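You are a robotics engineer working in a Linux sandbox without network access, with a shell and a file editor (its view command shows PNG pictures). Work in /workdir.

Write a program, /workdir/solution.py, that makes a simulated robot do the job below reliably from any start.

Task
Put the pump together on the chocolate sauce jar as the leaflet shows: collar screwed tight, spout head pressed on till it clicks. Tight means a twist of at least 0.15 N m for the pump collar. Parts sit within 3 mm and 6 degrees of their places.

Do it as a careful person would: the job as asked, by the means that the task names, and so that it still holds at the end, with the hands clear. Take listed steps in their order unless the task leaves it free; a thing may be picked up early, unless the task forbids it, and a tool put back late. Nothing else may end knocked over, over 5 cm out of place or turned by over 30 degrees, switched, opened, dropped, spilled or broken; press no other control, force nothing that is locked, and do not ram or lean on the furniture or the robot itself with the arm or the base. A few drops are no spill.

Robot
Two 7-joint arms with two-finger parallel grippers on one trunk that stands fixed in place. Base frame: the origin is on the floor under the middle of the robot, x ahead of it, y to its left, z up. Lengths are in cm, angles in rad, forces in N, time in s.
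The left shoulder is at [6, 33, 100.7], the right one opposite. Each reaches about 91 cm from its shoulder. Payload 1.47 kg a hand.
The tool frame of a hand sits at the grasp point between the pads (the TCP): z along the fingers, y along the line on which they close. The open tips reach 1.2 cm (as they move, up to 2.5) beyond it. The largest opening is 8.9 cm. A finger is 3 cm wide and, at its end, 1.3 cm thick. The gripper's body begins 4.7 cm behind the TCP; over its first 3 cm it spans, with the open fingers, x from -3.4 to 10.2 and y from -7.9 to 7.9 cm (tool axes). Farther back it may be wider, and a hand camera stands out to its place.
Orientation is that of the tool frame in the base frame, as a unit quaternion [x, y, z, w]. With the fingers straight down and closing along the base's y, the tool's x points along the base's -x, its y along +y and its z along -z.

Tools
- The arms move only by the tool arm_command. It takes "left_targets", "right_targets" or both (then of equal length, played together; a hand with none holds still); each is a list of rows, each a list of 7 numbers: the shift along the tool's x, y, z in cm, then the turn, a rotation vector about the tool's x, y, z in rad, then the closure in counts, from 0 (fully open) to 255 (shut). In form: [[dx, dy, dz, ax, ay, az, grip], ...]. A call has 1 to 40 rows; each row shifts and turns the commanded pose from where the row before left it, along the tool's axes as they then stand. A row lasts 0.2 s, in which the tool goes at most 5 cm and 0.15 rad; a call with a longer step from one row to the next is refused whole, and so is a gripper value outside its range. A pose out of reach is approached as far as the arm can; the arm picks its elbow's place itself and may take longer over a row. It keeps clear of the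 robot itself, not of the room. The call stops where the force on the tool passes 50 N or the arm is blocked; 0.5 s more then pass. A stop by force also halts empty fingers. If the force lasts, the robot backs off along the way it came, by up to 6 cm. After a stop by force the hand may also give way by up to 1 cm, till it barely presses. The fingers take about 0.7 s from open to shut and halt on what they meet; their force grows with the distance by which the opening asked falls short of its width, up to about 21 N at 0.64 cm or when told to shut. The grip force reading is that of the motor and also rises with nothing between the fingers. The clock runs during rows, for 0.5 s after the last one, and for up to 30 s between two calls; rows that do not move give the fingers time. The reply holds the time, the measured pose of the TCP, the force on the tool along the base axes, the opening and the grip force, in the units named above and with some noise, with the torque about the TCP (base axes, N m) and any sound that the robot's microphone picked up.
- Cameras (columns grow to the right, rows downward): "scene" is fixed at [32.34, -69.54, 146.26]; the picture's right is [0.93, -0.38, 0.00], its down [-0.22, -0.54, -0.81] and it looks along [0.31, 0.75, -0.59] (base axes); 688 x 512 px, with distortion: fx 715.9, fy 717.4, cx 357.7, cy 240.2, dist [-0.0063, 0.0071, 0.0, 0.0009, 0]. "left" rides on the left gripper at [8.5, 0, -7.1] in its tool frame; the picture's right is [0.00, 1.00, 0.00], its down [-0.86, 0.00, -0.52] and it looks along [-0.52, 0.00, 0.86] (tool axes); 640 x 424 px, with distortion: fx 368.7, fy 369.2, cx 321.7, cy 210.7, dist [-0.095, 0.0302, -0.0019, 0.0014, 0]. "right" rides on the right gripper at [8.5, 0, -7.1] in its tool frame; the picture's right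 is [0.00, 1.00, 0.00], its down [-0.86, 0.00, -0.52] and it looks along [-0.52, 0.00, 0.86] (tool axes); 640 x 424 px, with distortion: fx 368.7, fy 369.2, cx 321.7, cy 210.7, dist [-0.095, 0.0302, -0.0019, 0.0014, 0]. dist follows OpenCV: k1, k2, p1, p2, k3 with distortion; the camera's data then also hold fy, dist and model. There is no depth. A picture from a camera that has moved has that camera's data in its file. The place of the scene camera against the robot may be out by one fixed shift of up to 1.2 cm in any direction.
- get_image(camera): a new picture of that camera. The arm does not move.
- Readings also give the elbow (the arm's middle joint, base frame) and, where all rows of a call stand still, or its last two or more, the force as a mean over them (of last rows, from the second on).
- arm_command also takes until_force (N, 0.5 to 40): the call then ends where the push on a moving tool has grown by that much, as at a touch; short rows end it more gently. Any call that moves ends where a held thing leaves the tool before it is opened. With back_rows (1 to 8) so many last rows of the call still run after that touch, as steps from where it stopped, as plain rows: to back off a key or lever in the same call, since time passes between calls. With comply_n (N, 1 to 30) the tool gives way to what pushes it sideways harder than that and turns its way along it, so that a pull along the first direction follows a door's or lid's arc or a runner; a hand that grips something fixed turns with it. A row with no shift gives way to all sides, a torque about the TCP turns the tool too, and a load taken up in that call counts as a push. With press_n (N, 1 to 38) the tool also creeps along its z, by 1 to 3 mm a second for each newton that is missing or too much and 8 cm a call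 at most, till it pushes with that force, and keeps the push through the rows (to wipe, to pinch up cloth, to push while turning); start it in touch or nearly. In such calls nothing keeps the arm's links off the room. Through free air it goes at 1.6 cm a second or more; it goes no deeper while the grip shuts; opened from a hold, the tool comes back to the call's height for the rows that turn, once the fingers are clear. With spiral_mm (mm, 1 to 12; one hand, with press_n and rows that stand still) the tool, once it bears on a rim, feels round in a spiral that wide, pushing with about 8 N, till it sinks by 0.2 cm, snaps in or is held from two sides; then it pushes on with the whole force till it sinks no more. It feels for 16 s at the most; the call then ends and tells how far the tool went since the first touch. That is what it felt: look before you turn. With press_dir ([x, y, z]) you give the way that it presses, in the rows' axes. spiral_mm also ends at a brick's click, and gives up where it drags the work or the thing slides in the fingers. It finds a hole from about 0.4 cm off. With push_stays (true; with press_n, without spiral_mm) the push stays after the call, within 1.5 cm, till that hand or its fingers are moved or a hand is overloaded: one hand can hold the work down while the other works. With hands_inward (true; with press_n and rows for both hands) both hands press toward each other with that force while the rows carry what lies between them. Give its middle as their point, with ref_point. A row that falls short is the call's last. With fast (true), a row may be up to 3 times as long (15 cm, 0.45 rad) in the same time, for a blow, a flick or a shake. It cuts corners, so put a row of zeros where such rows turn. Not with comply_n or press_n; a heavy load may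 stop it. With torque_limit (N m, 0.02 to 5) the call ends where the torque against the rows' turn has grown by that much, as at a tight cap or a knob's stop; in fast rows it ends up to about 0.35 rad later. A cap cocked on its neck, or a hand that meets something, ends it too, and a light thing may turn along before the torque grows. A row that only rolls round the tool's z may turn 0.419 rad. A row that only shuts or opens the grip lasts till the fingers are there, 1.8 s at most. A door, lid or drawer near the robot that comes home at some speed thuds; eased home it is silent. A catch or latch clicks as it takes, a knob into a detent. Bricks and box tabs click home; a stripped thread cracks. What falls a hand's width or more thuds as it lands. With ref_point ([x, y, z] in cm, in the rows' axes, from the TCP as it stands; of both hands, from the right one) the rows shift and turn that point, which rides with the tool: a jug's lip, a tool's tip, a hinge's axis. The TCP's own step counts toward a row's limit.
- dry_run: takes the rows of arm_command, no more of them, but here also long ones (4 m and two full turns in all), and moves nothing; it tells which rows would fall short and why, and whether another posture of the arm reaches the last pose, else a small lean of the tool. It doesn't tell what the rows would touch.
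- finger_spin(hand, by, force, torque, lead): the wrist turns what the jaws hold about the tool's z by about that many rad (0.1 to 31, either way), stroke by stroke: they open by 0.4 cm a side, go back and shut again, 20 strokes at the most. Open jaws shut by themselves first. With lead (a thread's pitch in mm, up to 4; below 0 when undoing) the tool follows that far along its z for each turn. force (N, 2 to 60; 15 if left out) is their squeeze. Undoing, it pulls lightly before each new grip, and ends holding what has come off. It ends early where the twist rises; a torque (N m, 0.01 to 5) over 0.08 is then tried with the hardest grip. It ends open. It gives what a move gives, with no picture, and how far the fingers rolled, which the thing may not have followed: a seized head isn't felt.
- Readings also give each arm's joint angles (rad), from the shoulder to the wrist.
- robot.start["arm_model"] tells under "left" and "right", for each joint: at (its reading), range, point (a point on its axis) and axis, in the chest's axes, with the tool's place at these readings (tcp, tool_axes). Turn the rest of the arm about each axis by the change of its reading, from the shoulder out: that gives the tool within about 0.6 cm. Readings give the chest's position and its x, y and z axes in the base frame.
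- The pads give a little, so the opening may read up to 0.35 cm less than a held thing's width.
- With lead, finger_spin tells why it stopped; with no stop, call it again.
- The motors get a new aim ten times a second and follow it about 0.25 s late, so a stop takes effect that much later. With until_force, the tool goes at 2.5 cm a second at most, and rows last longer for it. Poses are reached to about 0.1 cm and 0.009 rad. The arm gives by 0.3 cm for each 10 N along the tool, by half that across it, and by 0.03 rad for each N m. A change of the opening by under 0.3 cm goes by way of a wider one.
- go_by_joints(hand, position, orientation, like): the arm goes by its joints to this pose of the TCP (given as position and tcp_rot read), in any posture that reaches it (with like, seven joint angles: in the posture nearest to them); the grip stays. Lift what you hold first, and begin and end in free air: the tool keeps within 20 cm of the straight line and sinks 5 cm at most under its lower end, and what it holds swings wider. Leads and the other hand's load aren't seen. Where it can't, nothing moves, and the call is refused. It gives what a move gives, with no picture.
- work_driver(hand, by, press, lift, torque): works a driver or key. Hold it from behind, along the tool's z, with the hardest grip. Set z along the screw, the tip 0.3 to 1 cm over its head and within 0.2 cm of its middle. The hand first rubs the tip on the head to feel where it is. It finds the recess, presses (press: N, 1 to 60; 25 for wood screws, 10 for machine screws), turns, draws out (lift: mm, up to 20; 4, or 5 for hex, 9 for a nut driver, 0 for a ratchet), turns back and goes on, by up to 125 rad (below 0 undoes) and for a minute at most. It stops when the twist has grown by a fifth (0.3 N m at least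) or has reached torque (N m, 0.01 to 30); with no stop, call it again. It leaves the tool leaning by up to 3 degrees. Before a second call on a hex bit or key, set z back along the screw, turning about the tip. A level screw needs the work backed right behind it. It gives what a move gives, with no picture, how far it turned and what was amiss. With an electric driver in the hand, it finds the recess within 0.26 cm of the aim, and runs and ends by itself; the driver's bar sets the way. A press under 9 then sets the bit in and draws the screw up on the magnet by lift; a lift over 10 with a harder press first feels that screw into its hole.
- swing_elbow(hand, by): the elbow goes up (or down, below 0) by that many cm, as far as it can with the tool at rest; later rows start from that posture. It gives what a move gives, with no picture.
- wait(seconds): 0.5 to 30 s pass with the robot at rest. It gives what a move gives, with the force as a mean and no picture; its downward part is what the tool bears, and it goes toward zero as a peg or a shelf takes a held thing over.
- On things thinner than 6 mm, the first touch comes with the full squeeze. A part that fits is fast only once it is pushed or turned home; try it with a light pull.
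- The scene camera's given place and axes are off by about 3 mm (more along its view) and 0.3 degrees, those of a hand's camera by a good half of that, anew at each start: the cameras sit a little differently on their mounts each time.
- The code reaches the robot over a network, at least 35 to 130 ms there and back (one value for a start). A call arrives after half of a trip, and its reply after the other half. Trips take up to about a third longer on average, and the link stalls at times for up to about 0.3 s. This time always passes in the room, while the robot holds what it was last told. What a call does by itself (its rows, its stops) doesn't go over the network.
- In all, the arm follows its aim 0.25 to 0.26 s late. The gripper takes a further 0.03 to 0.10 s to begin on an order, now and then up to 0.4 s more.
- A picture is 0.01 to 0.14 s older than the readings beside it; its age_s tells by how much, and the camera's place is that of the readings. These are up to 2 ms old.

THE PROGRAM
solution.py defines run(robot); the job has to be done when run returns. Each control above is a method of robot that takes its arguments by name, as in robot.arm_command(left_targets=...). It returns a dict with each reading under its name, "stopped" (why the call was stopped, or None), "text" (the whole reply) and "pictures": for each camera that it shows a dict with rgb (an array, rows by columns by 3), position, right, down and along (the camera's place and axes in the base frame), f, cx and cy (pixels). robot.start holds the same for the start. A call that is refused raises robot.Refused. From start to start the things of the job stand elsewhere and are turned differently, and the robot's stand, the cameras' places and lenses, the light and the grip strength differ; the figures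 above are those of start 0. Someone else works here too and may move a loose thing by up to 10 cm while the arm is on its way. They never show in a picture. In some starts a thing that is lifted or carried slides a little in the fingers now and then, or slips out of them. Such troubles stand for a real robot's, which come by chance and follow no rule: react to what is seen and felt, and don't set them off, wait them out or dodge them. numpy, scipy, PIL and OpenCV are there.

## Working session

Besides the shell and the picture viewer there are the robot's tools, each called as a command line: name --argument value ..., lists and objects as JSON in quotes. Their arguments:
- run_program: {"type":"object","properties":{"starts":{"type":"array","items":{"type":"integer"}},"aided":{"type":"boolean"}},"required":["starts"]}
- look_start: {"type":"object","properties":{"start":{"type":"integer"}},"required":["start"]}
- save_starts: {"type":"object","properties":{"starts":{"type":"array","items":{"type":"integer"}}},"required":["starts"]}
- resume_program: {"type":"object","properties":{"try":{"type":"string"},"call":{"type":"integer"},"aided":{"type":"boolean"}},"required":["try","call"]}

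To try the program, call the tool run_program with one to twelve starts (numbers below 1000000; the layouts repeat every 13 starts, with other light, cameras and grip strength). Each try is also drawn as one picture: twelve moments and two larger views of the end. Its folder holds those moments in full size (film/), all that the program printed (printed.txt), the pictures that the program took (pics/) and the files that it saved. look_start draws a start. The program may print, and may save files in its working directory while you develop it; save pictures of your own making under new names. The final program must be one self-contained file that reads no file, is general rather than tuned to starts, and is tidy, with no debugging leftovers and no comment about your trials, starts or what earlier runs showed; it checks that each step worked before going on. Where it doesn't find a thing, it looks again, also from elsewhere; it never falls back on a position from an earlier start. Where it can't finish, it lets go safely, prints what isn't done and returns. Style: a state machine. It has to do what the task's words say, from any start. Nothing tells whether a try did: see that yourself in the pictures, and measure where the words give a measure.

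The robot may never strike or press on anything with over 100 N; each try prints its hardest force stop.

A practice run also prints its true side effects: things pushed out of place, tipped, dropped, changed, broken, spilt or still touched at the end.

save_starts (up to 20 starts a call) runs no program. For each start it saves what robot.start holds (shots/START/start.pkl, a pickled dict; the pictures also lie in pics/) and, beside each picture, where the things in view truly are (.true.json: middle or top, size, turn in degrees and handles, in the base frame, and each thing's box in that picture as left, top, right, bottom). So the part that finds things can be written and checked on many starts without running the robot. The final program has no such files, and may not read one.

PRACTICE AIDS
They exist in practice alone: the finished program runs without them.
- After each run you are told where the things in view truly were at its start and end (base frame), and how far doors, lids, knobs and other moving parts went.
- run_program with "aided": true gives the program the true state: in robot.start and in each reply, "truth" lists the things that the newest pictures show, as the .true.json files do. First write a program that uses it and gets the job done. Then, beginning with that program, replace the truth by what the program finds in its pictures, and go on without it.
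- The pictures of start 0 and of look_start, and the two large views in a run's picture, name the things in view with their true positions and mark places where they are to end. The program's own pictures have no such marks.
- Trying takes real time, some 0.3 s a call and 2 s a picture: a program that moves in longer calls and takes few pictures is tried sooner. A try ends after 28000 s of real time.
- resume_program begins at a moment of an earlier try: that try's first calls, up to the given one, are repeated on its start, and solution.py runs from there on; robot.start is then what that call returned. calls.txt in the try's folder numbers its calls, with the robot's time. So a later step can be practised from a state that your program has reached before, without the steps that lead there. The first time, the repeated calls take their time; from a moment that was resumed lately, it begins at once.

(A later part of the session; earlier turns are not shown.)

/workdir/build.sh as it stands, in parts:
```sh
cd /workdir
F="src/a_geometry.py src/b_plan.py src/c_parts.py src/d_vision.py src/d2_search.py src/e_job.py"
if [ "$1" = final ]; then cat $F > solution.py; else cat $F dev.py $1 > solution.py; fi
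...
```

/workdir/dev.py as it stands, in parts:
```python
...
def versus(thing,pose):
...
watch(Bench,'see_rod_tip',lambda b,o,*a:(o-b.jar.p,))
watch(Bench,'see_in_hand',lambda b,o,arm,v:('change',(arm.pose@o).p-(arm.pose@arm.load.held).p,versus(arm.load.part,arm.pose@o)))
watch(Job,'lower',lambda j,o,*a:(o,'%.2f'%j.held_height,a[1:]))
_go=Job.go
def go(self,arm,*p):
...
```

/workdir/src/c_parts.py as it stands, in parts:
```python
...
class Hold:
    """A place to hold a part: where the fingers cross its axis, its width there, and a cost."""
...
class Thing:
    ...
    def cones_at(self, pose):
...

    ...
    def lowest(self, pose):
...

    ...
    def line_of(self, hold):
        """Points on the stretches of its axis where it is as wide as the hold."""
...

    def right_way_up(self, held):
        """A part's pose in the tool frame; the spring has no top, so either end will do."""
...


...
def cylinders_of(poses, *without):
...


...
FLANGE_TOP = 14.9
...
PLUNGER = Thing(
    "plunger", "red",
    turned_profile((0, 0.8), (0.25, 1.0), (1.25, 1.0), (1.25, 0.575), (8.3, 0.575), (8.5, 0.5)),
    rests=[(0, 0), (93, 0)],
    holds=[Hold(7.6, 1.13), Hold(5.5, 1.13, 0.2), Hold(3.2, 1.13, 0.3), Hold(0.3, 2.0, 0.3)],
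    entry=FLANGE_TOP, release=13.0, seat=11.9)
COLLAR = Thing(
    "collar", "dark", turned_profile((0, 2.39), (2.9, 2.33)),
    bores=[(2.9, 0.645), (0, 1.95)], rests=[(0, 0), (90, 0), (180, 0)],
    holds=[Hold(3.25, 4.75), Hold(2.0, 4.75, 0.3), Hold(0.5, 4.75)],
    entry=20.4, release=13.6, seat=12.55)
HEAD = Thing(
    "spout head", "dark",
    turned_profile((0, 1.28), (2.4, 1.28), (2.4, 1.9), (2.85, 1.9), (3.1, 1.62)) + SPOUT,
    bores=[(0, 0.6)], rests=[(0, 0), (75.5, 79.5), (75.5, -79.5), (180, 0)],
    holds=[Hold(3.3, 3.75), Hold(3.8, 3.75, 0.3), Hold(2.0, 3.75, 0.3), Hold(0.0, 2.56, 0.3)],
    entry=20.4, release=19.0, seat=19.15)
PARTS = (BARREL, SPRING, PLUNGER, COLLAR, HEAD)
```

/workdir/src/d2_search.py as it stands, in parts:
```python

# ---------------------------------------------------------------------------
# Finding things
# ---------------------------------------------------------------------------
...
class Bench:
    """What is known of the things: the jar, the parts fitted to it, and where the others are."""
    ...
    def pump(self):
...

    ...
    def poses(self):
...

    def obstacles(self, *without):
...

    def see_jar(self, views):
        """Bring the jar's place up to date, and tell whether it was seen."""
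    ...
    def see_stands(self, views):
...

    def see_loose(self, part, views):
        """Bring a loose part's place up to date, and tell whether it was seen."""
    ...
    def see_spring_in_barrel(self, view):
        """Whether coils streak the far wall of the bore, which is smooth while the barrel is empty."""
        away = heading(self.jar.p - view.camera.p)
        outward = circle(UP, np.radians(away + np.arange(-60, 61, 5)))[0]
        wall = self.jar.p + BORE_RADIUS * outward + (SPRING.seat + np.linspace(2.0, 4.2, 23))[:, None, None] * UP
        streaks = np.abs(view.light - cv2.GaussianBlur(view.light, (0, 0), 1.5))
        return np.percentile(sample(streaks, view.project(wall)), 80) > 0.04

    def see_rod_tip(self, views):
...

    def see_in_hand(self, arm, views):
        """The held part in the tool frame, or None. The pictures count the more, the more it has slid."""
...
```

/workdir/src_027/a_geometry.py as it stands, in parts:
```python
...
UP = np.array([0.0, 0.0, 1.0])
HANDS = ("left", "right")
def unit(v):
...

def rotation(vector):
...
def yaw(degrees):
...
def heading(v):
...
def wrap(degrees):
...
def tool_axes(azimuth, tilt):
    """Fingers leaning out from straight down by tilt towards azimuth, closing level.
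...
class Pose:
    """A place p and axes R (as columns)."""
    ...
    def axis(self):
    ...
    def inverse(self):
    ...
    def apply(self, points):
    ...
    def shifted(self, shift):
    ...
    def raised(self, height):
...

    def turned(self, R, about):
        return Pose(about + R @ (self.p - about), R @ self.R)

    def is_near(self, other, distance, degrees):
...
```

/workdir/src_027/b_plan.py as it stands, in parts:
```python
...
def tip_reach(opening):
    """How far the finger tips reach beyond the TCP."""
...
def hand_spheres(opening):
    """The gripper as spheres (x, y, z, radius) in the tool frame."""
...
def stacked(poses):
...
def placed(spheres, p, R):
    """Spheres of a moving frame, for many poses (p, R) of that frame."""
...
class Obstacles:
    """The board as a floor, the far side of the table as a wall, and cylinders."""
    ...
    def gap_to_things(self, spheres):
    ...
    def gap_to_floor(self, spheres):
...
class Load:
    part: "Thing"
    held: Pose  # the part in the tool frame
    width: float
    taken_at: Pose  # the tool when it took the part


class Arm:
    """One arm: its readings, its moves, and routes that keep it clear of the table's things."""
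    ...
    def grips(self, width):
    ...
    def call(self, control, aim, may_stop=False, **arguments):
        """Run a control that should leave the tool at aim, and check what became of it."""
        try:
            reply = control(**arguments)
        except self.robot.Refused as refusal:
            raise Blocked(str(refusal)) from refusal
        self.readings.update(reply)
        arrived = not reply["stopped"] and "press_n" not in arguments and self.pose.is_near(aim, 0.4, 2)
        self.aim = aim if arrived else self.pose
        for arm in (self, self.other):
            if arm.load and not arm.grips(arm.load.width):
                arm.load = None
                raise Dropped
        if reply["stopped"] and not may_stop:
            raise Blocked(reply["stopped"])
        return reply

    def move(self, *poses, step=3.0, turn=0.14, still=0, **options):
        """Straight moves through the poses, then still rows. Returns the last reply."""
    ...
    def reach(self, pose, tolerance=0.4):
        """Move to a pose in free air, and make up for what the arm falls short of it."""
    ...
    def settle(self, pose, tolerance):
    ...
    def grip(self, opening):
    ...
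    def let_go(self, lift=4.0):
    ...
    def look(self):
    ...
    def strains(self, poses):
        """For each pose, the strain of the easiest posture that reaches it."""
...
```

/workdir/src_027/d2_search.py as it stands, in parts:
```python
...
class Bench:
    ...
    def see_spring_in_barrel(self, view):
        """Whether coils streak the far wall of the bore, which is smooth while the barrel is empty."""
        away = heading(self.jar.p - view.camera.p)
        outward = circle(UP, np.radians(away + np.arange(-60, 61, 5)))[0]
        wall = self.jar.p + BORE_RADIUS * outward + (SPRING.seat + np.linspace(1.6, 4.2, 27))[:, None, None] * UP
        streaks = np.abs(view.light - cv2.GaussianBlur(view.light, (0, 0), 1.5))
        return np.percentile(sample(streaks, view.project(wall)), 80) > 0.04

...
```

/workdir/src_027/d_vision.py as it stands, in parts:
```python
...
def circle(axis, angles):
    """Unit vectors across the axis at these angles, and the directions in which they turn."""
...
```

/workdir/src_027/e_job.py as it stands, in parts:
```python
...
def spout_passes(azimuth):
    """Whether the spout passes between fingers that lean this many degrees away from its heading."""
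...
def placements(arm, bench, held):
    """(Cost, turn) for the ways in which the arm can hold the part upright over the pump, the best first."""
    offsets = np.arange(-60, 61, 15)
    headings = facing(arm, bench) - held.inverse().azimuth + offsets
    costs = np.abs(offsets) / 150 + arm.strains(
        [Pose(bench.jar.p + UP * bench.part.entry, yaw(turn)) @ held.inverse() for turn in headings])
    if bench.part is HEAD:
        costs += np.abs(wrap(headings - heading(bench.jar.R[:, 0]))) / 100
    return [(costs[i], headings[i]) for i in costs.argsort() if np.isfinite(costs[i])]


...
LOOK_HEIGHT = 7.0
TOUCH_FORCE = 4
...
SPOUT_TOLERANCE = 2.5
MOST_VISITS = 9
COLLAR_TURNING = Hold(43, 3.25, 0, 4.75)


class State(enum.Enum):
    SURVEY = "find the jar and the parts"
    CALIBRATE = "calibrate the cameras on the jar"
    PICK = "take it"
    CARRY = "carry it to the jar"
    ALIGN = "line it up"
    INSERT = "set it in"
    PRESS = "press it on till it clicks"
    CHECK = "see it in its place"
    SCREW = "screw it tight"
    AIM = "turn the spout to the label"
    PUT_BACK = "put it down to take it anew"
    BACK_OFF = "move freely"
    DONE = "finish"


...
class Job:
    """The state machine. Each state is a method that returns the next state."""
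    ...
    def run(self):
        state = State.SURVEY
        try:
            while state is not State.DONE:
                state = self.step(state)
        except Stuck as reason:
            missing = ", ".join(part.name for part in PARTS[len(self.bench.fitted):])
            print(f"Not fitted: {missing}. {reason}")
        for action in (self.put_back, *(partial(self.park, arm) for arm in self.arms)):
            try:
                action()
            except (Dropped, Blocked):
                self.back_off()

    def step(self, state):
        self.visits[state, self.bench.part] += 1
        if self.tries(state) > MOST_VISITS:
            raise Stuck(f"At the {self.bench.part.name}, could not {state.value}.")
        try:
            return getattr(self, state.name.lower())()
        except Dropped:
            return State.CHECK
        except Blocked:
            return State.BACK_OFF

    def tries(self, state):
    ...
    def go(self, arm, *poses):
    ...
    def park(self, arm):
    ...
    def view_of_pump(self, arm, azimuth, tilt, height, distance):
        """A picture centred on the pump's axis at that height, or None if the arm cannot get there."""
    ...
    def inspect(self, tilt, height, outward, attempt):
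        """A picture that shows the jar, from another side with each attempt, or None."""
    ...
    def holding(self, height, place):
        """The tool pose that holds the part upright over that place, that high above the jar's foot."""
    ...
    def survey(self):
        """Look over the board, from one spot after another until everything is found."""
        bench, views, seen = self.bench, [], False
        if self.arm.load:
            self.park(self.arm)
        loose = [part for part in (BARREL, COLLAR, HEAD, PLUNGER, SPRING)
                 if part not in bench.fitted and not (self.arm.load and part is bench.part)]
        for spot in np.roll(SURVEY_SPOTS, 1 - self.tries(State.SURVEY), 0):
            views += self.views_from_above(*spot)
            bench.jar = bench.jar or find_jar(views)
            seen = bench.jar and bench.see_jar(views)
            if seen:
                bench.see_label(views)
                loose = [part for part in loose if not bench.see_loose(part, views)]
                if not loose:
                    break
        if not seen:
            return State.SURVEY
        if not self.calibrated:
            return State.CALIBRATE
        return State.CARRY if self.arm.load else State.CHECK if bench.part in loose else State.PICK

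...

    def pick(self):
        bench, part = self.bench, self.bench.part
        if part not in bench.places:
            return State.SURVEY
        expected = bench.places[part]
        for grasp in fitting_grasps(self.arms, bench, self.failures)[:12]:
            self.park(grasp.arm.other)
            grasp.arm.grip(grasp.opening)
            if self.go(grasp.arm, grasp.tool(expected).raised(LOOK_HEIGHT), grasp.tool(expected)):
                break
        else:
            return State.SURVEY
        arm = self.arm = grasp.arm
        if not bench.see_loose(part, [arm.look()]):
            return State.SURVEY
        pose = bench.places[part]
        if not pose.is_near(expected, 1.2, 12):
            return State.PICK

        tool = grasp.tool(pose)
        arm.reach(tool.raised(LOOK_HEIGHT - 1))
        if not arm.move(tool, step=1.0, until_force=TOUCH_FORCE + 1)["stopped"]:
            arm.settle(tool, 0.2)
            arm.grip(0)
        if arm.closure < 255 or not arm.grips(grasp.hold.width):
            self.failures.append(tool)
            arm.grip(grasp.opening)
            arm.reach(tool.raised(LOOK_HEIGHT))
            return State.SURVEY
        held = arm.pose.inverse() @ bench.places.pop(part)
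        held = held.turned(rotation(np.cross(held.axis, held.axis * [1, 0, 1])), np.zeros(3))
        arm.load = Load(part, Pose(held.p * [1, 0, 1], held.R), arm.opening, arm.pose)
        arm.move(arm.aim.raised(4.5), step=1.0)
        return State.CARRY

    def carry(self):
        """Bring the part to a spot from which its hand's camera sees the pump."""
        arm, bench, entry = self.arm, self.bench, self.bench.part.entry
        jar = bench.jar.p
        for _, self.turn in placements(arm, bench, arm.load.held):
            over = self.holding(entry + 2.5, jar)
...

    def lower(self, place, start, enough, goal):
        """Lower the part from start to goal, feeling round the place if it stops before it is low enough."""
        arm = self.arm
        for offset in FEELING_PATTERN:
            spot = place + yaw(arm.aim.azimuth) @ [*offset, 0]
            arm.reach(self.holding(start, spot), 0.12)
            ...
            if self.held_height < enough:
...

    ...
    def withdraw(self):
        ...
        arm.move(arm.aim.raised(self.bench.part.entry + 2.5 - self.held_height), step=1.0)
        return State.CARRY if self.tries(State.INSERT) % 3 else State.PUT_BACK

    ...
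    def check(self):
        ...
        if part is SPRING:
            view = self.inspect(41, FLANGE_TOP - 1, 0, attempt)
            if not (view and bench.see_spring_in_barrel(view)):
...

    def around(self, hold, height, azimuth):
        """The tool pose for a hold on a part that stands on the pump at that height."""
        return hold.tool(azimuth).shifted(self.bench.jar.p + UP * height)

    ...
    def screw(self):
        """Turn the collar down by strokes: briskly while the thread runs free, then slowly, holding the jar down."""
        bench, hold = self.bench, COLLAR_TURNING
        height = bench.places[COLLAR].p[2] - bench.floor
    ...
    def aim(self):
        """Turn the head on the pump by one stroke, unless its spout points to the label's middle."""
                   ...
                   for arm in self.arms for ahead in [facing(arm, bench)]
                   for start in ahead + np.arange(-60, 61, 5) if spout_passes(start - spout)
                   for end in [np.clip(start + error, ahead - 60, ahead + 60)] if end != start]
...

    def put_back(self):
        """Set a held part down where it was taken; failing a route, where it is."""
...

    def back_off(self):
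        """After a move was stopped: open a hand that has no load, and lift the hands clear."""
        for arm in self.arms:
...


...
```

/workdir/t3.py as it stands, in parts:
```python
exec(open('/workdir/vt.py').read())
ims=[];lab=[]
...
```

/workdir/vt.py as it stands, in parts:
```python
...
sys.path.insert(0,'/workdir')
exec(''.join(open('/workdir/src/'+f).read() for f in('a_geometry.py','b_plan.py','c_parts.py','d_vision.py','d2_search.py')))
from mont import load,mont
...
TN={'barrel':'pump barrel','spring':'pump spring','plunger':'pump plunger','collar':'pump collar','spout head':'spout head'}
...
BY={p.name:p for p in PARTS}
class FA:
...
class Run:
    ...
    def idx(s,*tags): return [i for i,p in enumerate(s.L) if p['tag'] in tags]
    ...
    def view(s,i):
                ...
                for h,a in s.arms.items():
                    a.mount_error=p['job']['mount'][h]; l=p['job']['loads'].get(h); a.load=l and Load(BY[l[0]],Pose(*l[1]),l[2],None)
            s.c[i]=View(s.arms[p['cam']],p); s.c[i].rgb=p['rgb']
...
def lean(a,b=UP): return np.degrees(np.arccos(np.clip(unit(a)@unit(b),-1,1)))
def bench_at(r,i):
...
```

```bash
cd /workdir && cat > src/d3_choice.py <<'E'


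# ---------------------------------------------------------------------------
# Choosing how to take, fit and set down the part whose turn it is
# ---------------------------------------------------------------------------

HOLD_AXES = np.array([tool_axes(azimuth, tilt) for tilt in range(-180, 180, 15) for azimuth in range(0, 360, 10)])
DETOUR_COST = 3.0


@dataclass
class Grasp:
    cost: float
    held: Pose  # the part in the tool frame
    width: float
    opening: float
    fits: bool  # whether the part can go on the pump in this grasp
    arm: Arm = None

    def tool(self, part_pose):
        return part_pose @ self.held.inverse()


def facing(arm, bench):
    return heading(bench.jar.p - arm.model.shoulder)


def fitting_tilt(part, held):
    """The fingers' tilt when they hold the part upright."""
    x, _, z = part.right_way_up(held).axis
    return np.degrees(np.arctan2(x, -z))


def can_fit(bench, held, width):
    """Whether a hand that holds the part so can set it on the pump and open again."""
    part = bench.part
    if not 25 < fitting_tilt(part, held) < 110:
        return False
    tool = bench.jar.raised(part.release) @ part.right_way_up(held).inverse()
    hand = placed(np.r_[hand_spheres(width), hand_spheres(width + 2.0)], *stacked([tool]))
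    return Obstacles(bench.floor, np.inf, cylinders_of(bench.pump)).gap(hand)[0] > 0.3


def placements(arm, bench, held):
    """(Cost, turn) for the ways in which the arm can hold the part upright over the pump, the best first."""
    offsets = np.arange(-60, 61, 15)
    headings = facing(arm, bench) - held.inverse().azimuth + offsets
    costs = np.abs(offsets) / 150 + arm.strains(
        [Pose(bench.jar.p + UP * bench.part.entry, yaw(turn)) @ held.inverse() for turn in headings])
    if bench.part is HEAD:
        costs += np.abs(wrap(headings - heading(bench.jar.R[:, 0]))) / 100
    return [(costs[i], headings[i]) for i in costs.argsort() if np.isfinite(costs[i])]


def ways_down(part, held, width):
    """(Cost, tool pose) for the ways to set the part down on the origin, not upside down, the best first."""
    hand, ways = np.r_[hand_spheres(width), hand_spheres(width + 2.0)], []
    for tilt in range(-40, 61, 5):
        tool = Pose(np.zeros(3), tool_axes(0, tilt))
        pose = tool @ held
        fall = max(0.0, part.lowest(pose) + 0.1 - (tool.apply(hand[:, :3])[:, 2] - hand[:, 3]).min())
        askew = min(abs(np.degrees(np.arccos(np.clip(pose.axis[2], -1, 1))) - tip) for tip, _ in part.rests if tip < 120)
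        middle = pose.apply(part.middle)
        ways.append((askew / 15 + 2 * fall + max(0.0, middle[2] - part.lowest(pose) - max(part.length / 2, 2.5)),
                     tool.shifted([*-middle[:2], fall - part.lowest(pose)])))
    return sorted(ways, key=lambda way: way[0])


def set_downs(arm, bench):
    """Tool poses that leave the arm's load on a free spot of the board, the best first."""
    load = arm.load
    costs, tools = zip(*((cost, Pose(bench.jar.p + [x, arm.side * y, 0], yaw(turn)) @ tool)
                         for cost, tool in ways_down(load.part, load.held, load.width)[:3]
                         for x in (-9, -5, -1) for y in (-13, 13, 17, 21, 25) for turn in range(0, 360, 30)))
    spheres = np.r_[hand_spheres(load.width + 2.0), load.part.spheres(load.held)]
    gap = bench.obstacles().gap_to_things(placed(spheres, *stacked(tools)))
    costs = costs + arm.strains(tools) + np.where(gap > 0.8, np.maximum(0, 6 - gap) / 2, np.inf)
    return [tools[i] for i in costs.argsort() if np.isfinite(costs[i])]


def clear_grasps(bench):
    """The grasps for which the hand can come down on the part where it is: the best for each turn of the hand."""
    part, pose = bench.part, bench.places[bench.part]
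    others, itself = bench.obstacles(part), Obstacles(part.lowest(pose), np.inf, cylinders_of({part: pose}))
    R = pose.R @ HOLD_AXES
    R = R[(R[:, 2, 2] < -0.45) & (np.abs(R[:, 2, 1]) < 0.45)]
    rise, best = unit(UP - R[:, :, 1] * R[:, 2:, 1]), {}
    for hold, (slack, extra) in itertools.product(part.holds, ((2.2, 0.0), (1.1, 0.5))):
        shut, opened = hand_spheres(hold.width + 0.5), hand_spheres(hold.width + slack)
        p = np.tile(pose.apply(UP * hold.height), (len(R), 1))
        sunk = np.clip(hold.width / 7, 0.2, 0.5) - itself.gap_to_floor(placed(np.r_[shut, opened], p, R))
        p += rise * np.maximum(sunk, 0)[:, None] / rise[:, 2:]
        x, _, z = np.einsum("nmi,nij->jnm", pose.apply(part.line_of(hold)) - p[:, None], R)
        bite = np.minimum(1.5 - np.abs(x), tip_reach(hold.width) - z).max(1)
        way = np.concatenate([placed(shut, p, R)] + [placed(opened, p + rise * up, R) for up in (0, 1, 2, 4, 7, 10)], 1)
        gap = others.gap_to_things(way)
        costs = hold.cost + extra + np.maximum(0, 1.8 - gap) + 2 * np.maximum(0, 1.0 - bite) + 3 * np.abs(R[:, 2, 1])
        for i in np.flatnonzero((bite > 0.35) & (gap > 0.25) & (itself.gap_to_things(way) > 0.1)):
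            held = Pose(p[i], R[i]).inverse() @ pose
            fits = can_fit(bench, held, hold.width)
            cost = costs[i] + (abs(fitting_tilt(part, held) - part.tilt) / 45 if fits else DETOUR_COST)
            if i not in best or cost < best[i].cost:
                best[i] = Grasp(cost, held, hold.width, hold.width + slack, fits)
    return list(best.values())


def best_grasps(arms, bench, failures):
    """The grasps in which an arm can take the part and then fit it, or else set it down better, the best first."""
    part, pose = bench.part, bench.places[bench.part]
    options = clear_grasps(bench)
    tools = [option.tool(pose) for option in options]
    grasps = [replace(option, arm=arm, cost=option.cost + strain + max(0, 12 - arm.side * pose.p[1]) / 40
                      + 2 * sum(tool.is_near(failure, 3, 35) for failure in failures))
              for arm in (arms if options else ()) for option, tool, strain in zip(options, tools, arm.strains(tools))
              if np.isfinite(strain)]
    best = []
    for grasp in sorted(grasps, key=lambda grasp: grasp.cost):
        if len(best) >= 8 and grasp.cost > best[7].cost:
            break
        held = part.right_way_up(grasp.held)
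        ways = placements(grasp.arm, bench, held) if grasp.fits else ways_down(part, held, grasp.width)
        if ways and (grasp.fits or ways[0][0] < 3):
            grasp.cost += ways[0][0]
            best = sorted([*best, grasp], key=lambda grasp: grasp.cost)
    return best
E
python3 - <<'E'
import re
s=open('/workdir/src/e_job.py').read()
i=s.index('# ---------------------------------------------------------------------------\n# The job')
s='\n\n'+s[i:]
def rep(a,b):
    global s
    assert s.count(a)==1,(s.count(a),a)
    s=s.replace(a,b)
rep('''MOST_VISITS = 9
COLLAR_TURNING = Hold(43, 3.25, 0, 4.75)
''','''TURNING_TILT = 44
MOST_VISITS = 14
''')
rep('''    PUT_BACK = "put it down to take it anew"''','''    PUT_DOWN = "put it down to take it anew"''')
rep('(self.put_back,','(self.put_down,')
rep('''        except Dropped:
            return State.CHECK
        except Blocked:
            return State.BACK_OFF
''','''        except (Dropped, Blocked):
            return State.BACK_OFF
''')
rep('''        if not seen:
            return State.SURVEY
        if not self.calibrated:''','''        if not seen:
            return State.SURVEY
        bench.see_stands(views)
        if not self.calibrated:''')
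a=s.index('    def pick(self):'); b=s.index('    def lower(self')
s=s[:a]+'''    def pick(self):
        bench, part = self.bench, self.bench.part
        if part not in bench.places:
            return State.SURVEY
        expected = bench.places[part]
        for grasp in best_grasps(self.arms, bench, self.failures):
            tool = grasp.tool(expected)
            self.park(grasp.arm.other)
            grasp.arm.grip(grasp.opening)
            if self.go(grasp.arm, tool.lifted(LOOK_HEIGHT), tool):
                break
            self.failures.append(tool)
        else:
            return State.SURVEY
        arm = self.arm = grasp.arm
        if not bench.see_loose(part, [arm.look()]):
            self.failures.append(tool)
            return State.SURVEY
        pose = bench.places[part]
        if not pose.is_near(expected, 1.2, 12):
            return State.PICK

        tool = grasp.tool(pose)
        arm.reach(tool.lifted(LOOK_HEIGHT - 1))
        if not arm.move(tool, step=1.0, until_force=TOUCH_FORCE + 1)["stopped"]:
            arm.settle(tool, 0.2)
        if arm.pose.is_near(tool, 0.4, 3):
            arm.grip(0)
        if arm.closure < 255 or not arm.grips(grasp.width):
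            self.failures.append(tool)
            arm.grip(grasp.opening)
            arm.reach(tool.lifted(LOOK_HEIGHT))
            return State.SURVEY
        held = part.right_way_up(arm.pose.inverse() @ bench.places.pop(part))
        held = held.turned(rotation(np.cross(held.axis, held.axis * [1, 0, 1])), np.zeros(3))
        arm.load = Load(part, Pose(held.p * [1, 0, 1], held.R), arm.opening)
        arm.move(arm.aim.lifted(4.5), step=1.0)
        return State.CARRY

    def carry(self):
        """Bring the part to a spot from which its hand's camera sees the pump."""
        arm, bench, entry = self.arm, self.bench, self.bench.part.entry
        if not (arm.grips(arm.load.width) and can_fit(bench, arm.load.held, arm.load.width)):
            return State.PUT_DOWN
        jar = bench.jar.p
        for _, self.turn in placements(arm, bench, arm.load.held):
            over = self.holding(entry + 2.5, jar)
            aside = over.shifted(yaw(over.azimuth) @ [-5.5, 3.5 * arm.side, 1.5])
            if self.go(arm, aside, over, self.holding(entry - 4, jar)):
                return State.ALIGN
            self.park(arm.other)
        return State.PUT_DOWN

    def align(self):
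        """Measure the pump's mouth and the held part with both cameras, a quarter turn apart."""
        arm, bench, part = self.arm, self.bench, self.bench.part
        aside = arm.look()
        bench.see_jar([aside])
        jar = bench.jar.p
        over = self.holding(part.entry + 1.2, jar)
        if np.linalg.norm(over.p - arm.pose.p) > 10:
            return State.CARRY
        if arm.move(over.raised(1.3), over, step=1.0, still=1, until_force=TOUCH_FORCE + 1)["stopped"]:
            arm.move(arm.aim.raised(2.5), still=1)
        across = []
        for turn in (90, 70, 50, 110):
            if view := self.view_of_pump(arm.other, over.azimuth + arm.side * turn, 88, part.entry, 25):
                across.append(view)
                break
        if not bench.see_jar([aside, *across]):
            return State.SURVEY
        if np.linalg.norm(bench.jar.p - jar) > 1.0:
            return State.CARRY
        before, held = arm.load.held, bench.see_in_hand(arm, [arm.look(), *across])
        arm.load.held = held or before
        if not (held and held.is_near(before, 1.0, 8) and arm.grips(arm.load.width)):
            arm.move(arm.aim.raised(3.0))
            return State.CARRY if held else State.PUT_DOWN
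        self.mouth = bench.see_rod_tip([aside, *across]) if PLUNGER in bench.fitted else bench.jar.p
        return State.INSERT

'''+s[b:]
rep("% 3 else State.PUT_BACK","% 3 else State.PUT_DOWN")
rep("self.inspect(41, FLANGE_TOP - 1, 0, attempt)","self.inspect(41, FLANGE_TOP - 7, 0, attempt)")
rep('''        return hold.tool(azimuth).shifted(self.bench.jar.p + UP * height)''','''        return Pose(self.bench.jar.p + UP * (height + hold.height), tool_axes(azimuth, TURNING_TILT))''')
rep("self.bench, COLLAR_TURNING","self.bench, COLLAR.holds[0]")
rep("if spout_passes(start - spout)","if not 30 < abs(wrap(start - spout)) < 135")
a=s.index('    def put_back(self):'); b=s.index('    def back_off(self')
s=s[:a]+'''    def put_down(self):
        """Set a held part down on a free spot of the board; failing a route, on what is below it."""
        arm = self.arm
        if arm.load:
            self.park(arm.other)
            goal = next((tool for tool in set_downs(arm, self.bench)[:12] if self.go(arm, tool.raised(5.0), tool)),
                        arm.aim.raised(self.bench.floor - arm.aim.p[2]))
            arm.move(goal.raised(-0.2), step=0.5, until_force=TOUCH_FORCE)
            arm.let_go()
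        return State.SURVEY

'''+s[b:]
rep('"""After a move was stopped: open a hand','"""After a stop or a drop: open a hand')
open('/workdir/src/e_job.py','w').write(s)

s=open('/workdir/src/a_geometry.py').read()
rep('''    def turned(self, R, about):''','''    def lifted(self, height):
        """For a tool: moved upwards within the plane of its pads."""
        return self.shifted(unit(UP - self.R[:, 1] * self.R[2, 1]) * height)

    def turned(self, R, about):''')
open('/workdir/src/a_geometry.py','w').write(s)
s=open('/workdir/src/b_plan.py').read()
rep('''    width: float
    taken_at: Pose  # the tool when it took the part
''','''    width: float
''')
rep("if arm.load and not arm.grips(arm.load.width):","if arm.load and (arm.opening < 0.35 or not arm.grips(arm.opening)):")
open('/workdir/src/b_plan.py','w').write(s)
s=open('/workdir/vt.py').read()
rep("'d2_search.py')","'d2_search.py','d3_choice.py')")
rep("l[2],None)","l[2])")
s+='''
class FakeRobot:
    def __init__(s,d): s.start=pickle.load(open(d+'/log.pkl','rb'))['start']
def arms_of(r):
    R=FakeRobot(r.d); rd=dict(R.start); A=[Arm(R,h,rd) for h in HANDS]; A[0].other,A[1].other=A[::-1]; return A
def show(g,b):
    T=g.tool(b.places[b.part]); return '%s c%.1f %s t%.0f h%.1f d%.1f w%.1f o%.1f az%.0f lean%.0f side%.0f'%(g.arm.hand[0],g.cost,'FIT' if g.fits else 'put',fitting_tilt(b.part,g.held),g.held.inverse().p[2],np.hypot(*g.held.inverse().p[:2]),g.width,g.opening-g.width,T.azimuth,lean(T.axis,-UP),np.degrees(np.arcsin(T.R[2,1])))
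'''
open('/workdir/vt.py','w').write(s)
s=open('/workdir/dev.py').read()
rep("np.linspace(1.6, 4.2, 27)","np.linspace(2.0, 4.2, 23)")
rep("lambda b,o,arm,v:('change',(arm.pose@o).p-(arm.pose@arm.load.held).p,versus(arm.load.part,arm.pose@o))","lambda b,o,arm,v:('change',(arm.pose@o).p-(arm.pose@arm.load.held).p,versus(arm.load.part,arm.pose@o)) if o else ('None',)")
rep("_go=Job.go",'''_bg=best_grasps
def best_grasps(arms,b,f):
    t=time.process_time(); G=_bg(arms,b,f); print('  > grasps',len(G),'cpu %.1f'%(time.process_time()-t))
    for g in G[:1]:
        T=g.tool(b.places[b.part]); print('  >   %s c%.1f %s t%.0f h%.1f d%.1f w%.1f o%.1f az%.0f lean%.0f side%.0f'%(g.arm.hand[0],g.cost,'FIT' if g.fits else 'put',fitting_tilt(b.part,g.held),g.held.inverse().p[2],np.hypot(*g.held.inverse().p[:2]),g.width,g.opening-g.width,T.azimuth,lean(T.axis,-UP),np.degrees(np.arcsin(T.R[2,1]))))
    return G
_go=Job.go''')
open('/workdir/dev.py','w').write(s)
E
sed -i 's#src/d2_search.py#src/d2_search.py src/d3_choice.py#' build.sh; bash build.sh
cat > t6.py <<'E'
exec(open('/workdir/vt.py').read())
for d in sorted(glob.glob('/workdir/runs/030_start*'))[int(sys.argv[1])::2][:3]:
    r=Run(d); i=r.idx('pick')[0]; b=bench_at(r,i); b.see_stands([r.view(k) for k in r.idx('survey') if k<i]); A=arms_of(r)
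    for part in PARTS:
        t=time.process_time(); G=best_grasps(A,b,[]); print(d[-7:],part.name[:6],len(G),G and show(G[0],b),'cpu %.1f'%(time.process_time()-t))
        b.fitted.append(part); b.places.pop(part)
E
export OMP_NUM_THREADS=1; python3 t6.py 0 > /tmp/o0 & python3 t6.py 1 > /tmp/o1; wait; cat /tmp/o0 /tmp/o1
```

```text
_start1 barrel 8 l c0.8 FIT t60 h9.5 d1.5 w2.8 o2.2 az155 lean27 side-0 cpu 2.7
_start1 spring 8 l c0.6 FIT t45 h4.4 d0.0 w1.8 o2.2 az260 lean45 side0 cpu 5.6
_start1 plunge 15 l c0.0 FIT t45 h7.6 d0.0 w1.1 o2.2 az0 lean45 side0 cpu 7.6
_start1 collar 167 l c3.2 put t150 h-0.2 d0.0 w4.8 o2.2 az180 lean30 side-0 cpu 6.3
_start1 spout  41 r c0.0 FIT t45 h3.3 d0.0 w3.8 o2.2 az109 lean45 side0 cpu 8.6
start11 barrel 8 r c0.9 FIT t75 h12.1 d1.2 w3.5 o2.2 az90 lean12 side0 cpu 2.2
start11 spring 21 l c0.0 FIT t45 h4.4 d0.0 w1.8 o2.2 az0 lean45 side0 cpu 8.0
start11 plunge 16 l c0.0 FIT t45 h7.6 d0.0 w1.1 o2.2 az0 lean45 side0 cpu 6.0
start11 collar 8 r c0.0 FIT t45 h3.3 d0.0 w4.8 o2.2 az10 lean45 side0 cpu 5.4
start11 spout  42 r c0.1 FIT t45 h3.3 d0.0 w3.8 o2.2 az162 lean45 side0 cpu 9.4
start13 barrel 9 r c1.3 FIT t90 h9.5 d1.5 w2.8 o2.2 az53 lean10 side-10 cpu 2.2
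start13 spring 8 l c0.1 FIT t45 h4.4 d0.0 w1.8 o2.2 az-70 lean45 side0 cpu 5.6
start13 plunge 16 l c0.0 FIT t45 h7.6 d0.0 w1.1 o2.2 az0 lean45 side0 cpu 6.6
start13 collar 17 r c0.0 FIT t45 h3.3 d0.0 w4.8 o2.2 az0 lean45 side0 cpu 6.1
start13 spout  22 l c0.3 FIT t45 h3.3 d0.0 w3.8 o2.2 az55 lean45 side0 cpu 5.7
start10 barrel 8 l c0.9 FIT t60 h9.5 d1.5 w2.8 o2.2 az147 lean27 side0 cpu 2.7
start10 spring 11 l c0.0 FIT t45 h4.4 d0.0 w1.8 o2.2 az-80 lean45 side0 cpu 7.0
start10 plunge 16 l c0.0 FIT t45 h7.6 d0.0 w1.1 o2.2 az0 lean45 side0 cpu 7.9
start10 collar 18 r c0.0 FIT t45 h3.3 d0.0 w4.8 o2.2 az0 lean45 side0 cpu 7.7
start10 spout  37 r c0.9 FIT t30 h3.3 d0.0 w3.8 o2.2 az247 lean30 side0 cpu 8.4
start12 barrel 8 l c0.2 FIT t90 h9.5 d1.2 w2.8 o2.2 az189 lean3 side0 cpu 2.1
start12 spring 8 r c0.3 FIT t45 h4.4 d0.0 w1.8 o2.2 az0 lean45 side0 cpu 5.3
start12 plunge 15 l c0.0 FIT t45 h7.6 d0.0 w1.1 o2.2 az0 lean45 side0 cpu 7.3
start12 collar 8 r c0.0 FIT t45 h3.3 d0.0 w4.8 o2.2 az40 lean45 side0 cpu 4.6
start12 spout  31 r c1.0 FIT t45 h3.3 d0.0 w3.8 o2.2 az-25 lean45 side0 cpu 8.3
_start2 barrel 8 l c0.3 FIT t75 h9.5 d1.3 w2.8 o2.2 az148 lean12 side0 cpu 2.6
_start2 spring 15 l c0.0 FIT t45 h4.4 d0.0 w1.8 o2.2 az0 lean45 side0 cpu 6.4
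_start2 plunge 14 l c0.0 FIT t45 h7.6 d0.0 w1.1 o2.2 az0 lean45 side0 cpu 6.5
_start2 collar 16 r c0.0 FIT t45 h3.3 d0.0 w4.8 o2.2 az0 lean45 side0 cpu 6.4
_start2 spout  63 l c1.2 FIT t45 h3.3 d0.0 w3.8 o2.2 az60 lean45 side0 cpu 8.4
```

```bash
cd /workdir && python3 - <<'E'
s=open('src/d3_choice.py').read()
def rep(a,b):
    global s
    assert s.count(a)==1,(s.count(a),a)
    s=s.replace(a,b)
rep('''            held = Pose(p[i], R[i]).inverse() @ pose
            fits = can_fit(bench, held, hold.width)
            cost = costs[i] + (abs(fitting_tilt(part, held) - part.tilt) / 45 if fits else DETOUR_COST)
            if i not in best or cost < best[i].cost:
''','''            held = Pose(p[i], R[i]).inverse() @ pose
            cost = costs[i] + min(abs(fitting_tilt(part, held) - part.tilt) / 45, 1.5)
            if i in best and cost > best[i].cost:
                continue
            fits = can_fit(bench, held, hold.width)
            cost += 0 if fits else DETOUR_COST
            if i not in best or cost < best[i].cost:
''')
rep("DETOUR_COST = 3.0","DETOUR_COST = 2.0")
open('src/d3_choice.py','w').write(s)
E
cat > t7.py <<'E'
exec(open('/workdir/vt.py').read())
out=[]
for d in sorted(glob.glob('/workdir/runs/030_start*'))[int(sys.argv[1])::2]:
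    r=Run(d); ii=r.idx('dropped'); groups={}
    for i in ii: groups.setdefault(r.L[i]['job']['fitted'],[]).append(i)
    i0=r.idx('pick')[0]; b0=bench_at(r,i0); b0.see_stands([r.view(k) for k in r.idx('survey') if k<i0])
    for k,g in groups.items():
        b=bench_at(r,g[0]); b.stands=b0.stands; b.places.pop(b.part,None); V=[r.view(i) for i in g]
        ok=b.see_loose(b.part,V[:2]) or b.see_loose(b.part,V)
        out.append((d,k,g,ok,(b.jar.p,b.jar.R),{p.name:(v.p,v.R) for p,v in b.places.items()},b.stands,r.L[g[-1]]['truth'][TN[b.part.name]]))
pickle.dump(out,open('/workdir/v/drops%s.pkl'%sys.argv[1],'wb'))
E
cat > t8.py <<'E'
exec(open('/workdir/vt.py').read())
AR={}
def cases(n):
    for d,k,g,ok,jar,pl,st,t in pickle.load(open('/workdir/v/drops%s.pkl'%n,'rb')):
        b=Bench(); b.jar=Pose(*jar); b.fitted=list(PARTS[:k]); b.places={BY[n]:Pose(*v) for n,v in pl.items()}; b.stands=st
        if d not in AR: r=FA('x'); r.d=d; AR[d]=arms_of(r)
        yield d.split('start')[1],b,AR[d],ok,t
if __name__=='__main__':
  for d,b,A,ok,t in cases(sys.argv[1]):
    c=np.array(t['centre'])-b.jar.p
    if not ok: print(d,b.part.name[:4],'NOT SEEN',c.round(0),t['tilt']); continue
    G=best_grasps(A,b,[]); P=b.places[b.part]
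    if not G or G[0].cost>2.5 or not G[0].fits or abs(lean(P.axis)-t['tilt'])>20: print(d,b.part.name[:4],c[:2].round(0),'r%.1f'%np.hypot(*c[:2]),'tilt %.0f/%d'%(lean(P.axis),t['tilt']),show(G[0],b) if G else 'NONE')
E
export OMP_NUM_THREADS=1; (python3 t7.py 0; python3 t8.py 0) > /tmp/o0 2>&1 & (python3 t7.py 1; python3 t8.py 1) > /tmp/o1 2>&1; wait; cat /tmp/o0 /tmp/o1; grep -m3 "collar" runs/030_start1/trace.txt
```

```text
1 barr [-3.  7.] r7.2 tilt 87/86 l c3.2 FIT t90 h12.1 d1.5 w3.5 o2.2 az32 lean10 side10
1 spri [-8. 10.] r12.8 tilt 90/90 l c5.1 FIT t90 h3.6 d2.1 w1.8 o1.1 az-82 lean10 side-10
1 plun [-11.   7.] r12.7 tilt 93/93 NONE
1 spou [ -9. -13.] r15.4 tilt 76/75 r c2.9 FIT t105 h3.6 d1.1 w3.8 o2.2 az75 lean30 side0
11 spri [-2. 23.] r23.6 tilt 90/90 l c3.4 FIT t90 h0.2 d1.9 w1.8 o2.2 az-86 lean0 side-0
11 plun [ 8. 20.] r21.8 tilt 93/93 l c3.0 FIT t75 h5.4 d2.2 w1.1 o2.2 az189 lean18 side0
13 barr [ -9. -12.] r14.8 tilt 87/87 r c3.2 put t90 h1.9 d1.5 w1.3 o2.2 az73 lean3 side0
13 spou [-12.  -6.] r13.7 tilt 76/75 NONE
3 spri NOT SEEN [ 0. -1. 14.] 56
3 plun [-4.  7.] r8.1 tilt 0/0 l c4.0 put t15 h7.6 d0.0 w1.1 o2.2 az-60 lean15 side0
5 spri [-3.  6.] r6.9 tilt 90/90 NONE
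5 plun [ 0. 14.] r14.3 tilt 93/93 l c4.0 put t90 h0.2 d1.8 w2.0 o2.2 az-8 lean3 side-0
8 spri [-5. 12.] r13.1 tilt 90/90 l c4.4 FIT t90 h4.4 d2.1 w1.8 o1.1 az22 lean10 side10
8 plun [0. 9.] r8.9 tilt 93/93 NONE
8 spou NOT SEEN [-7. -3.  1.] 76
12 spri [-4. -6.] r6.7 tilt 0/0 NONE
12 coll [ -2. -13.] r13.6 tilt 180/180 r c3.7 put t150 h-0.2 d0.0 w4.8 o2.2 az200 lean30 side-0
12 spou [ -4. -23.] r23.7 tilt 76/75 r c2.6 FIT t60 h0.5 d1.8 w2.6 o2.2 az8 lean16 side-0
2 spri [-2.  9.] r9.6 tilt 90/90 NONE
2 plun NOT SEEN [-0.  0.  6.] 0
2 spou NOT SEEN [-18.   7.   0.] 75
4 spri [5. 7.] r8.5 tilt 90/90 l c3.1 FIT t60 h3.6 d2.2 w1.8 o2.2 az107 lean30 side0
4 spou NOT SEEN [ -3. -14.   3.] 76
7 spri [-4.  6.] r6.8 tilt 0/0 NONE
7 spou [-7. -6.] r9.0 tilt 0/1 NONE
9 spri [-2. 15.] r14.7 tilt 90/90 l c3.5 FIT t90 h0.3 d1.9 w1.8 o2.2 az-48 lean0 side-0
9 plun [-6.  2.] r6.5 tilt 93/93 NONE
9 spou [  2. -14.] r14.2 tilt 76/75 r c2.9 FIT t105 h3.6 d1.1 w3.8 o2.2 az43 lean30 side0
  > see_loose collar True [61.56 12.45 78.09] ERR [-0.04  0.25  0.44] tilt 180/0 yaw 180/-140 cpu 1.1
STATE PICK collar call 155
STATE SURVEY collar call 155
```

```bash
cd /workdir && python3 - <<'E'
s=open('src/d3_choice.py').read()
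def rep(a,b):
    global s
    assert s.count(a)==1,(s.count(a),a)
    s=s.replace(a,b)
rep('''    for hold, (slack, extra) in itertools.product(part.holds, ((2.2, 0.0), (1.1, 0.5))):
''','''    for short, slack, hold in itertools.product((0.0, 1.3, 2.6), (2.2, 1.1), part.holds):
''')
rep('''        p = np.tile(pose.apply(UP * hold.height), (len(R), 1))
''','''        p = pose.apply(UP * hold.height) - R[:, :, 2] * short
''')
rep('''        costs = hold.cost + extra + np.maximum(0, 1.8 - gap) + 2 * np.maximum(0, 1.0 - bite) + 3 * np.abs(R[:, 2, 1])
''','''        costs = (hold.cost + short / 3 + (2.2 - slack) / 2 + np.maximum(0, 1.8 - gap)
                 + 2 * np.maximum(0, 1.0 - bite) + 3 * np.abs(R[:, 2, 1]))
''')
open('src/d3_choice.py','w').write(s)
E
cat >> vt.py <<'E'
def sketch(b,extra=(),text='',size=360,span=18,centre=None):
    c=b.places[b.part].apply(b.part.middle) if centre is None else centre; im=np.full((size,size,3),235,np.uint8); k=size/2/span
    px=lambda P:np.round(np.stack([size/2-(P[...,1]-c[1])*k,size/2-(P[...,0]-c[0])*k],-1)).astype(np.int32)
    def cone(f,t,r0,r1,col):
        a,_=circle(unit(t-f),np.linspace(0,6.3,32)); cv2.fillConvexPoly(im,cv2.convexHull(px(np.r_[f+r0*a,t+r1*a])),col)
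    for f,t,r in b.stands: cone(f,t,r,r,(190,150,90))
    for th,P in b.poses.items():
        for q in th.cones_at(P): cone(*q,(220,30,30) if th is b.part else (90,90,90))
    for S,col in extra:
        for s in S: cv2.circle(im,tuple(px(s[:3]).tolist()),max(1,int(s[3]*k)),col,1)
    cv2.putText(im,text,(3,14),0,.45,(0,0,0)); return im
E
cat > t9.py <<'E'
__name__='x'; exec(open('/workdir/t8.py').read())
W={('1','plun'),('13','spou'),('5','spri'),('8','plun'),('12','spri'),('2','spri'),('7','spri'),('7','spou'),('9','plun'),('3','plun'),('1','spri'),('13','barr')}
ims=[]
for n in (0,1):
  for d,b,A,ok,t in cases(n):
    if (d,b.part.name[:4]) in W:
        t0=time.process_time(); G=best_grasps(A,b,[]); print(d,b.part.name,show(G[0],b) if G else 'NONE','cpu %.1f'%(time.process_time()-t0))
        ims.append(sketch(b,[(placed(hand_spheres(G[0].opening),*stacked([G[0].tool(b.places[b.part])]))[0],(0,0,255))] if G else [],d+b.part.name,size=300))
cv2.imwrite('v/a.png',np.vstack([np.hstack(ims[i:i+4]) for i in (0,4,8)])[...,::-1])
E
python3 t9.py
```

```text
Traceback (most recent call last):
  File "/workdir/t9.py", line 1, in <module>
    __name__='x'; exec(open('/workdir/t8.py').read())
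                  ~~~~^^^^^^^^^^^^^^^^^^^^^^^^^^^^^^^
  File "<string>", line 1, in <module>
  File "<string>", line 4, in <module>
  File "<string>", line 289, in <module>
AttributeError: 'NoneType' object has no attribute '__dict__'. Did you mean: '__dir__'?
```

View /workdir/v/a.png

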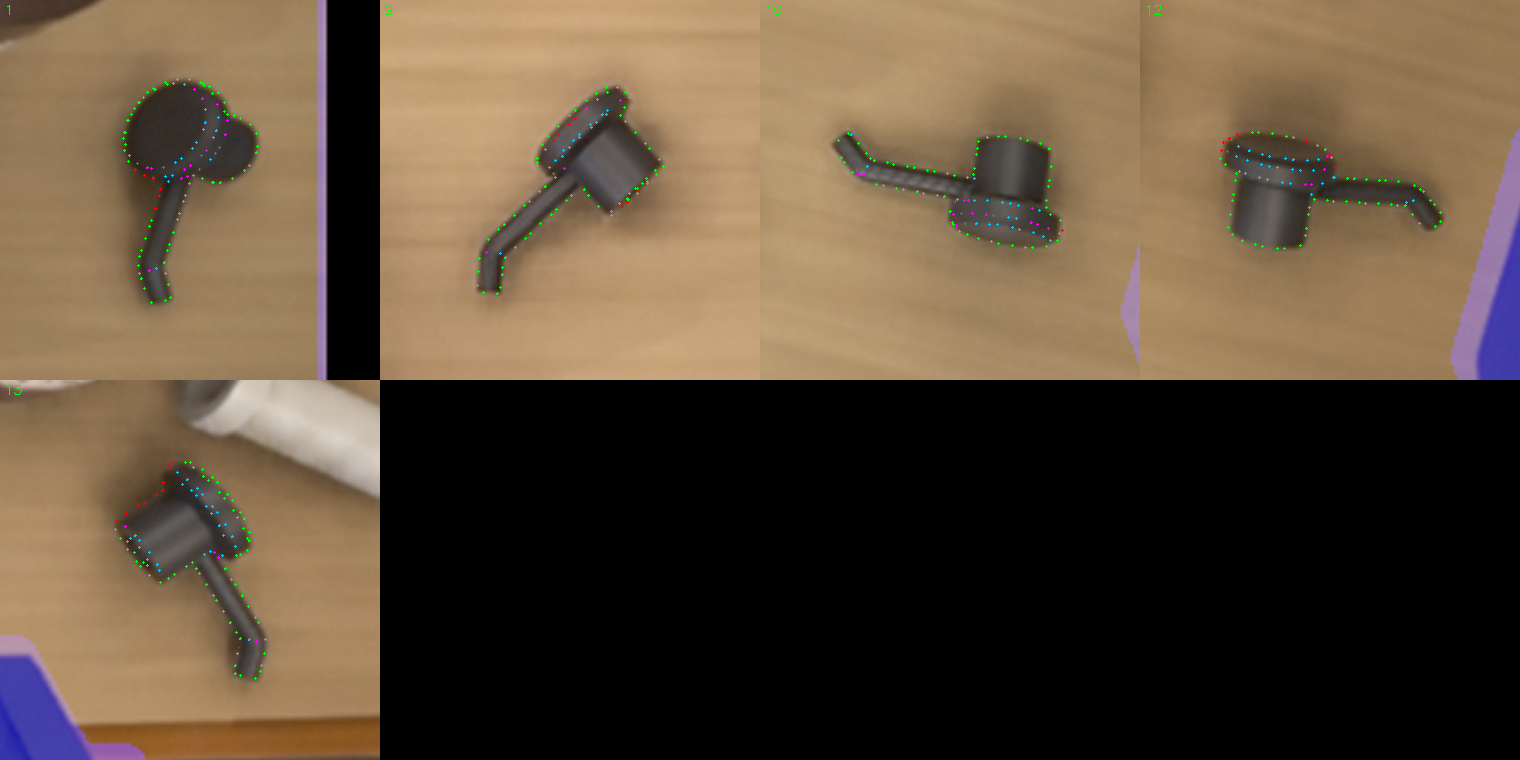

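```bash
cd /workdir && sed -i 's/    part: "Thing"/    part: object/' src/b_plan.py && sed -i "s/if __name__=='__main__':/if len(sys.argv)>1:/" t8.py && sed -i "s/^__name__='x'; //" t9.py && python3 t9.py
```

```text
1 spring l c5.1 FIT t90 h3.6 d2.1 w1.8 o1.1 az-82 lean10 side-10 cpu 2.3
1 plunger NONE cpu 1.7
13 barrel r c3.2 put t90 h1.9 d1.5 w1.3 o2.2 az73 lean3 side0 cpu 3.8
13 spout head l c6.5 put t120 h-0.4 d2.0 w2.6 o2.2 az-57 lean45 side-0 cpu 3.0
3 plunger l c1.5 FIT t45 h8.5 d0.9 w1.1 o2.2 az-60 lean45 side0 cpu 11.6
5 spring NONE cpu 2.8
8 plunger l c8.2 put t-135 h1.3 d2.3 w1.1 o2.2 az179 lean43 side-10 cpu 2.6
12 spring NONE cpu 9.8
2 spring NONE cpu 3.0
7 spring l c6.1 put t-30 h4.2 d1.3 w1.8 o2.2 az120 lean30 side0 cpu 9.8
7 spout head r c2.7 FIT t45 h3.1 d0.9 w3.8 o2.2 az51 lean45 side0 cpu 10.9
9 plunger NONE cpu 2.4
```

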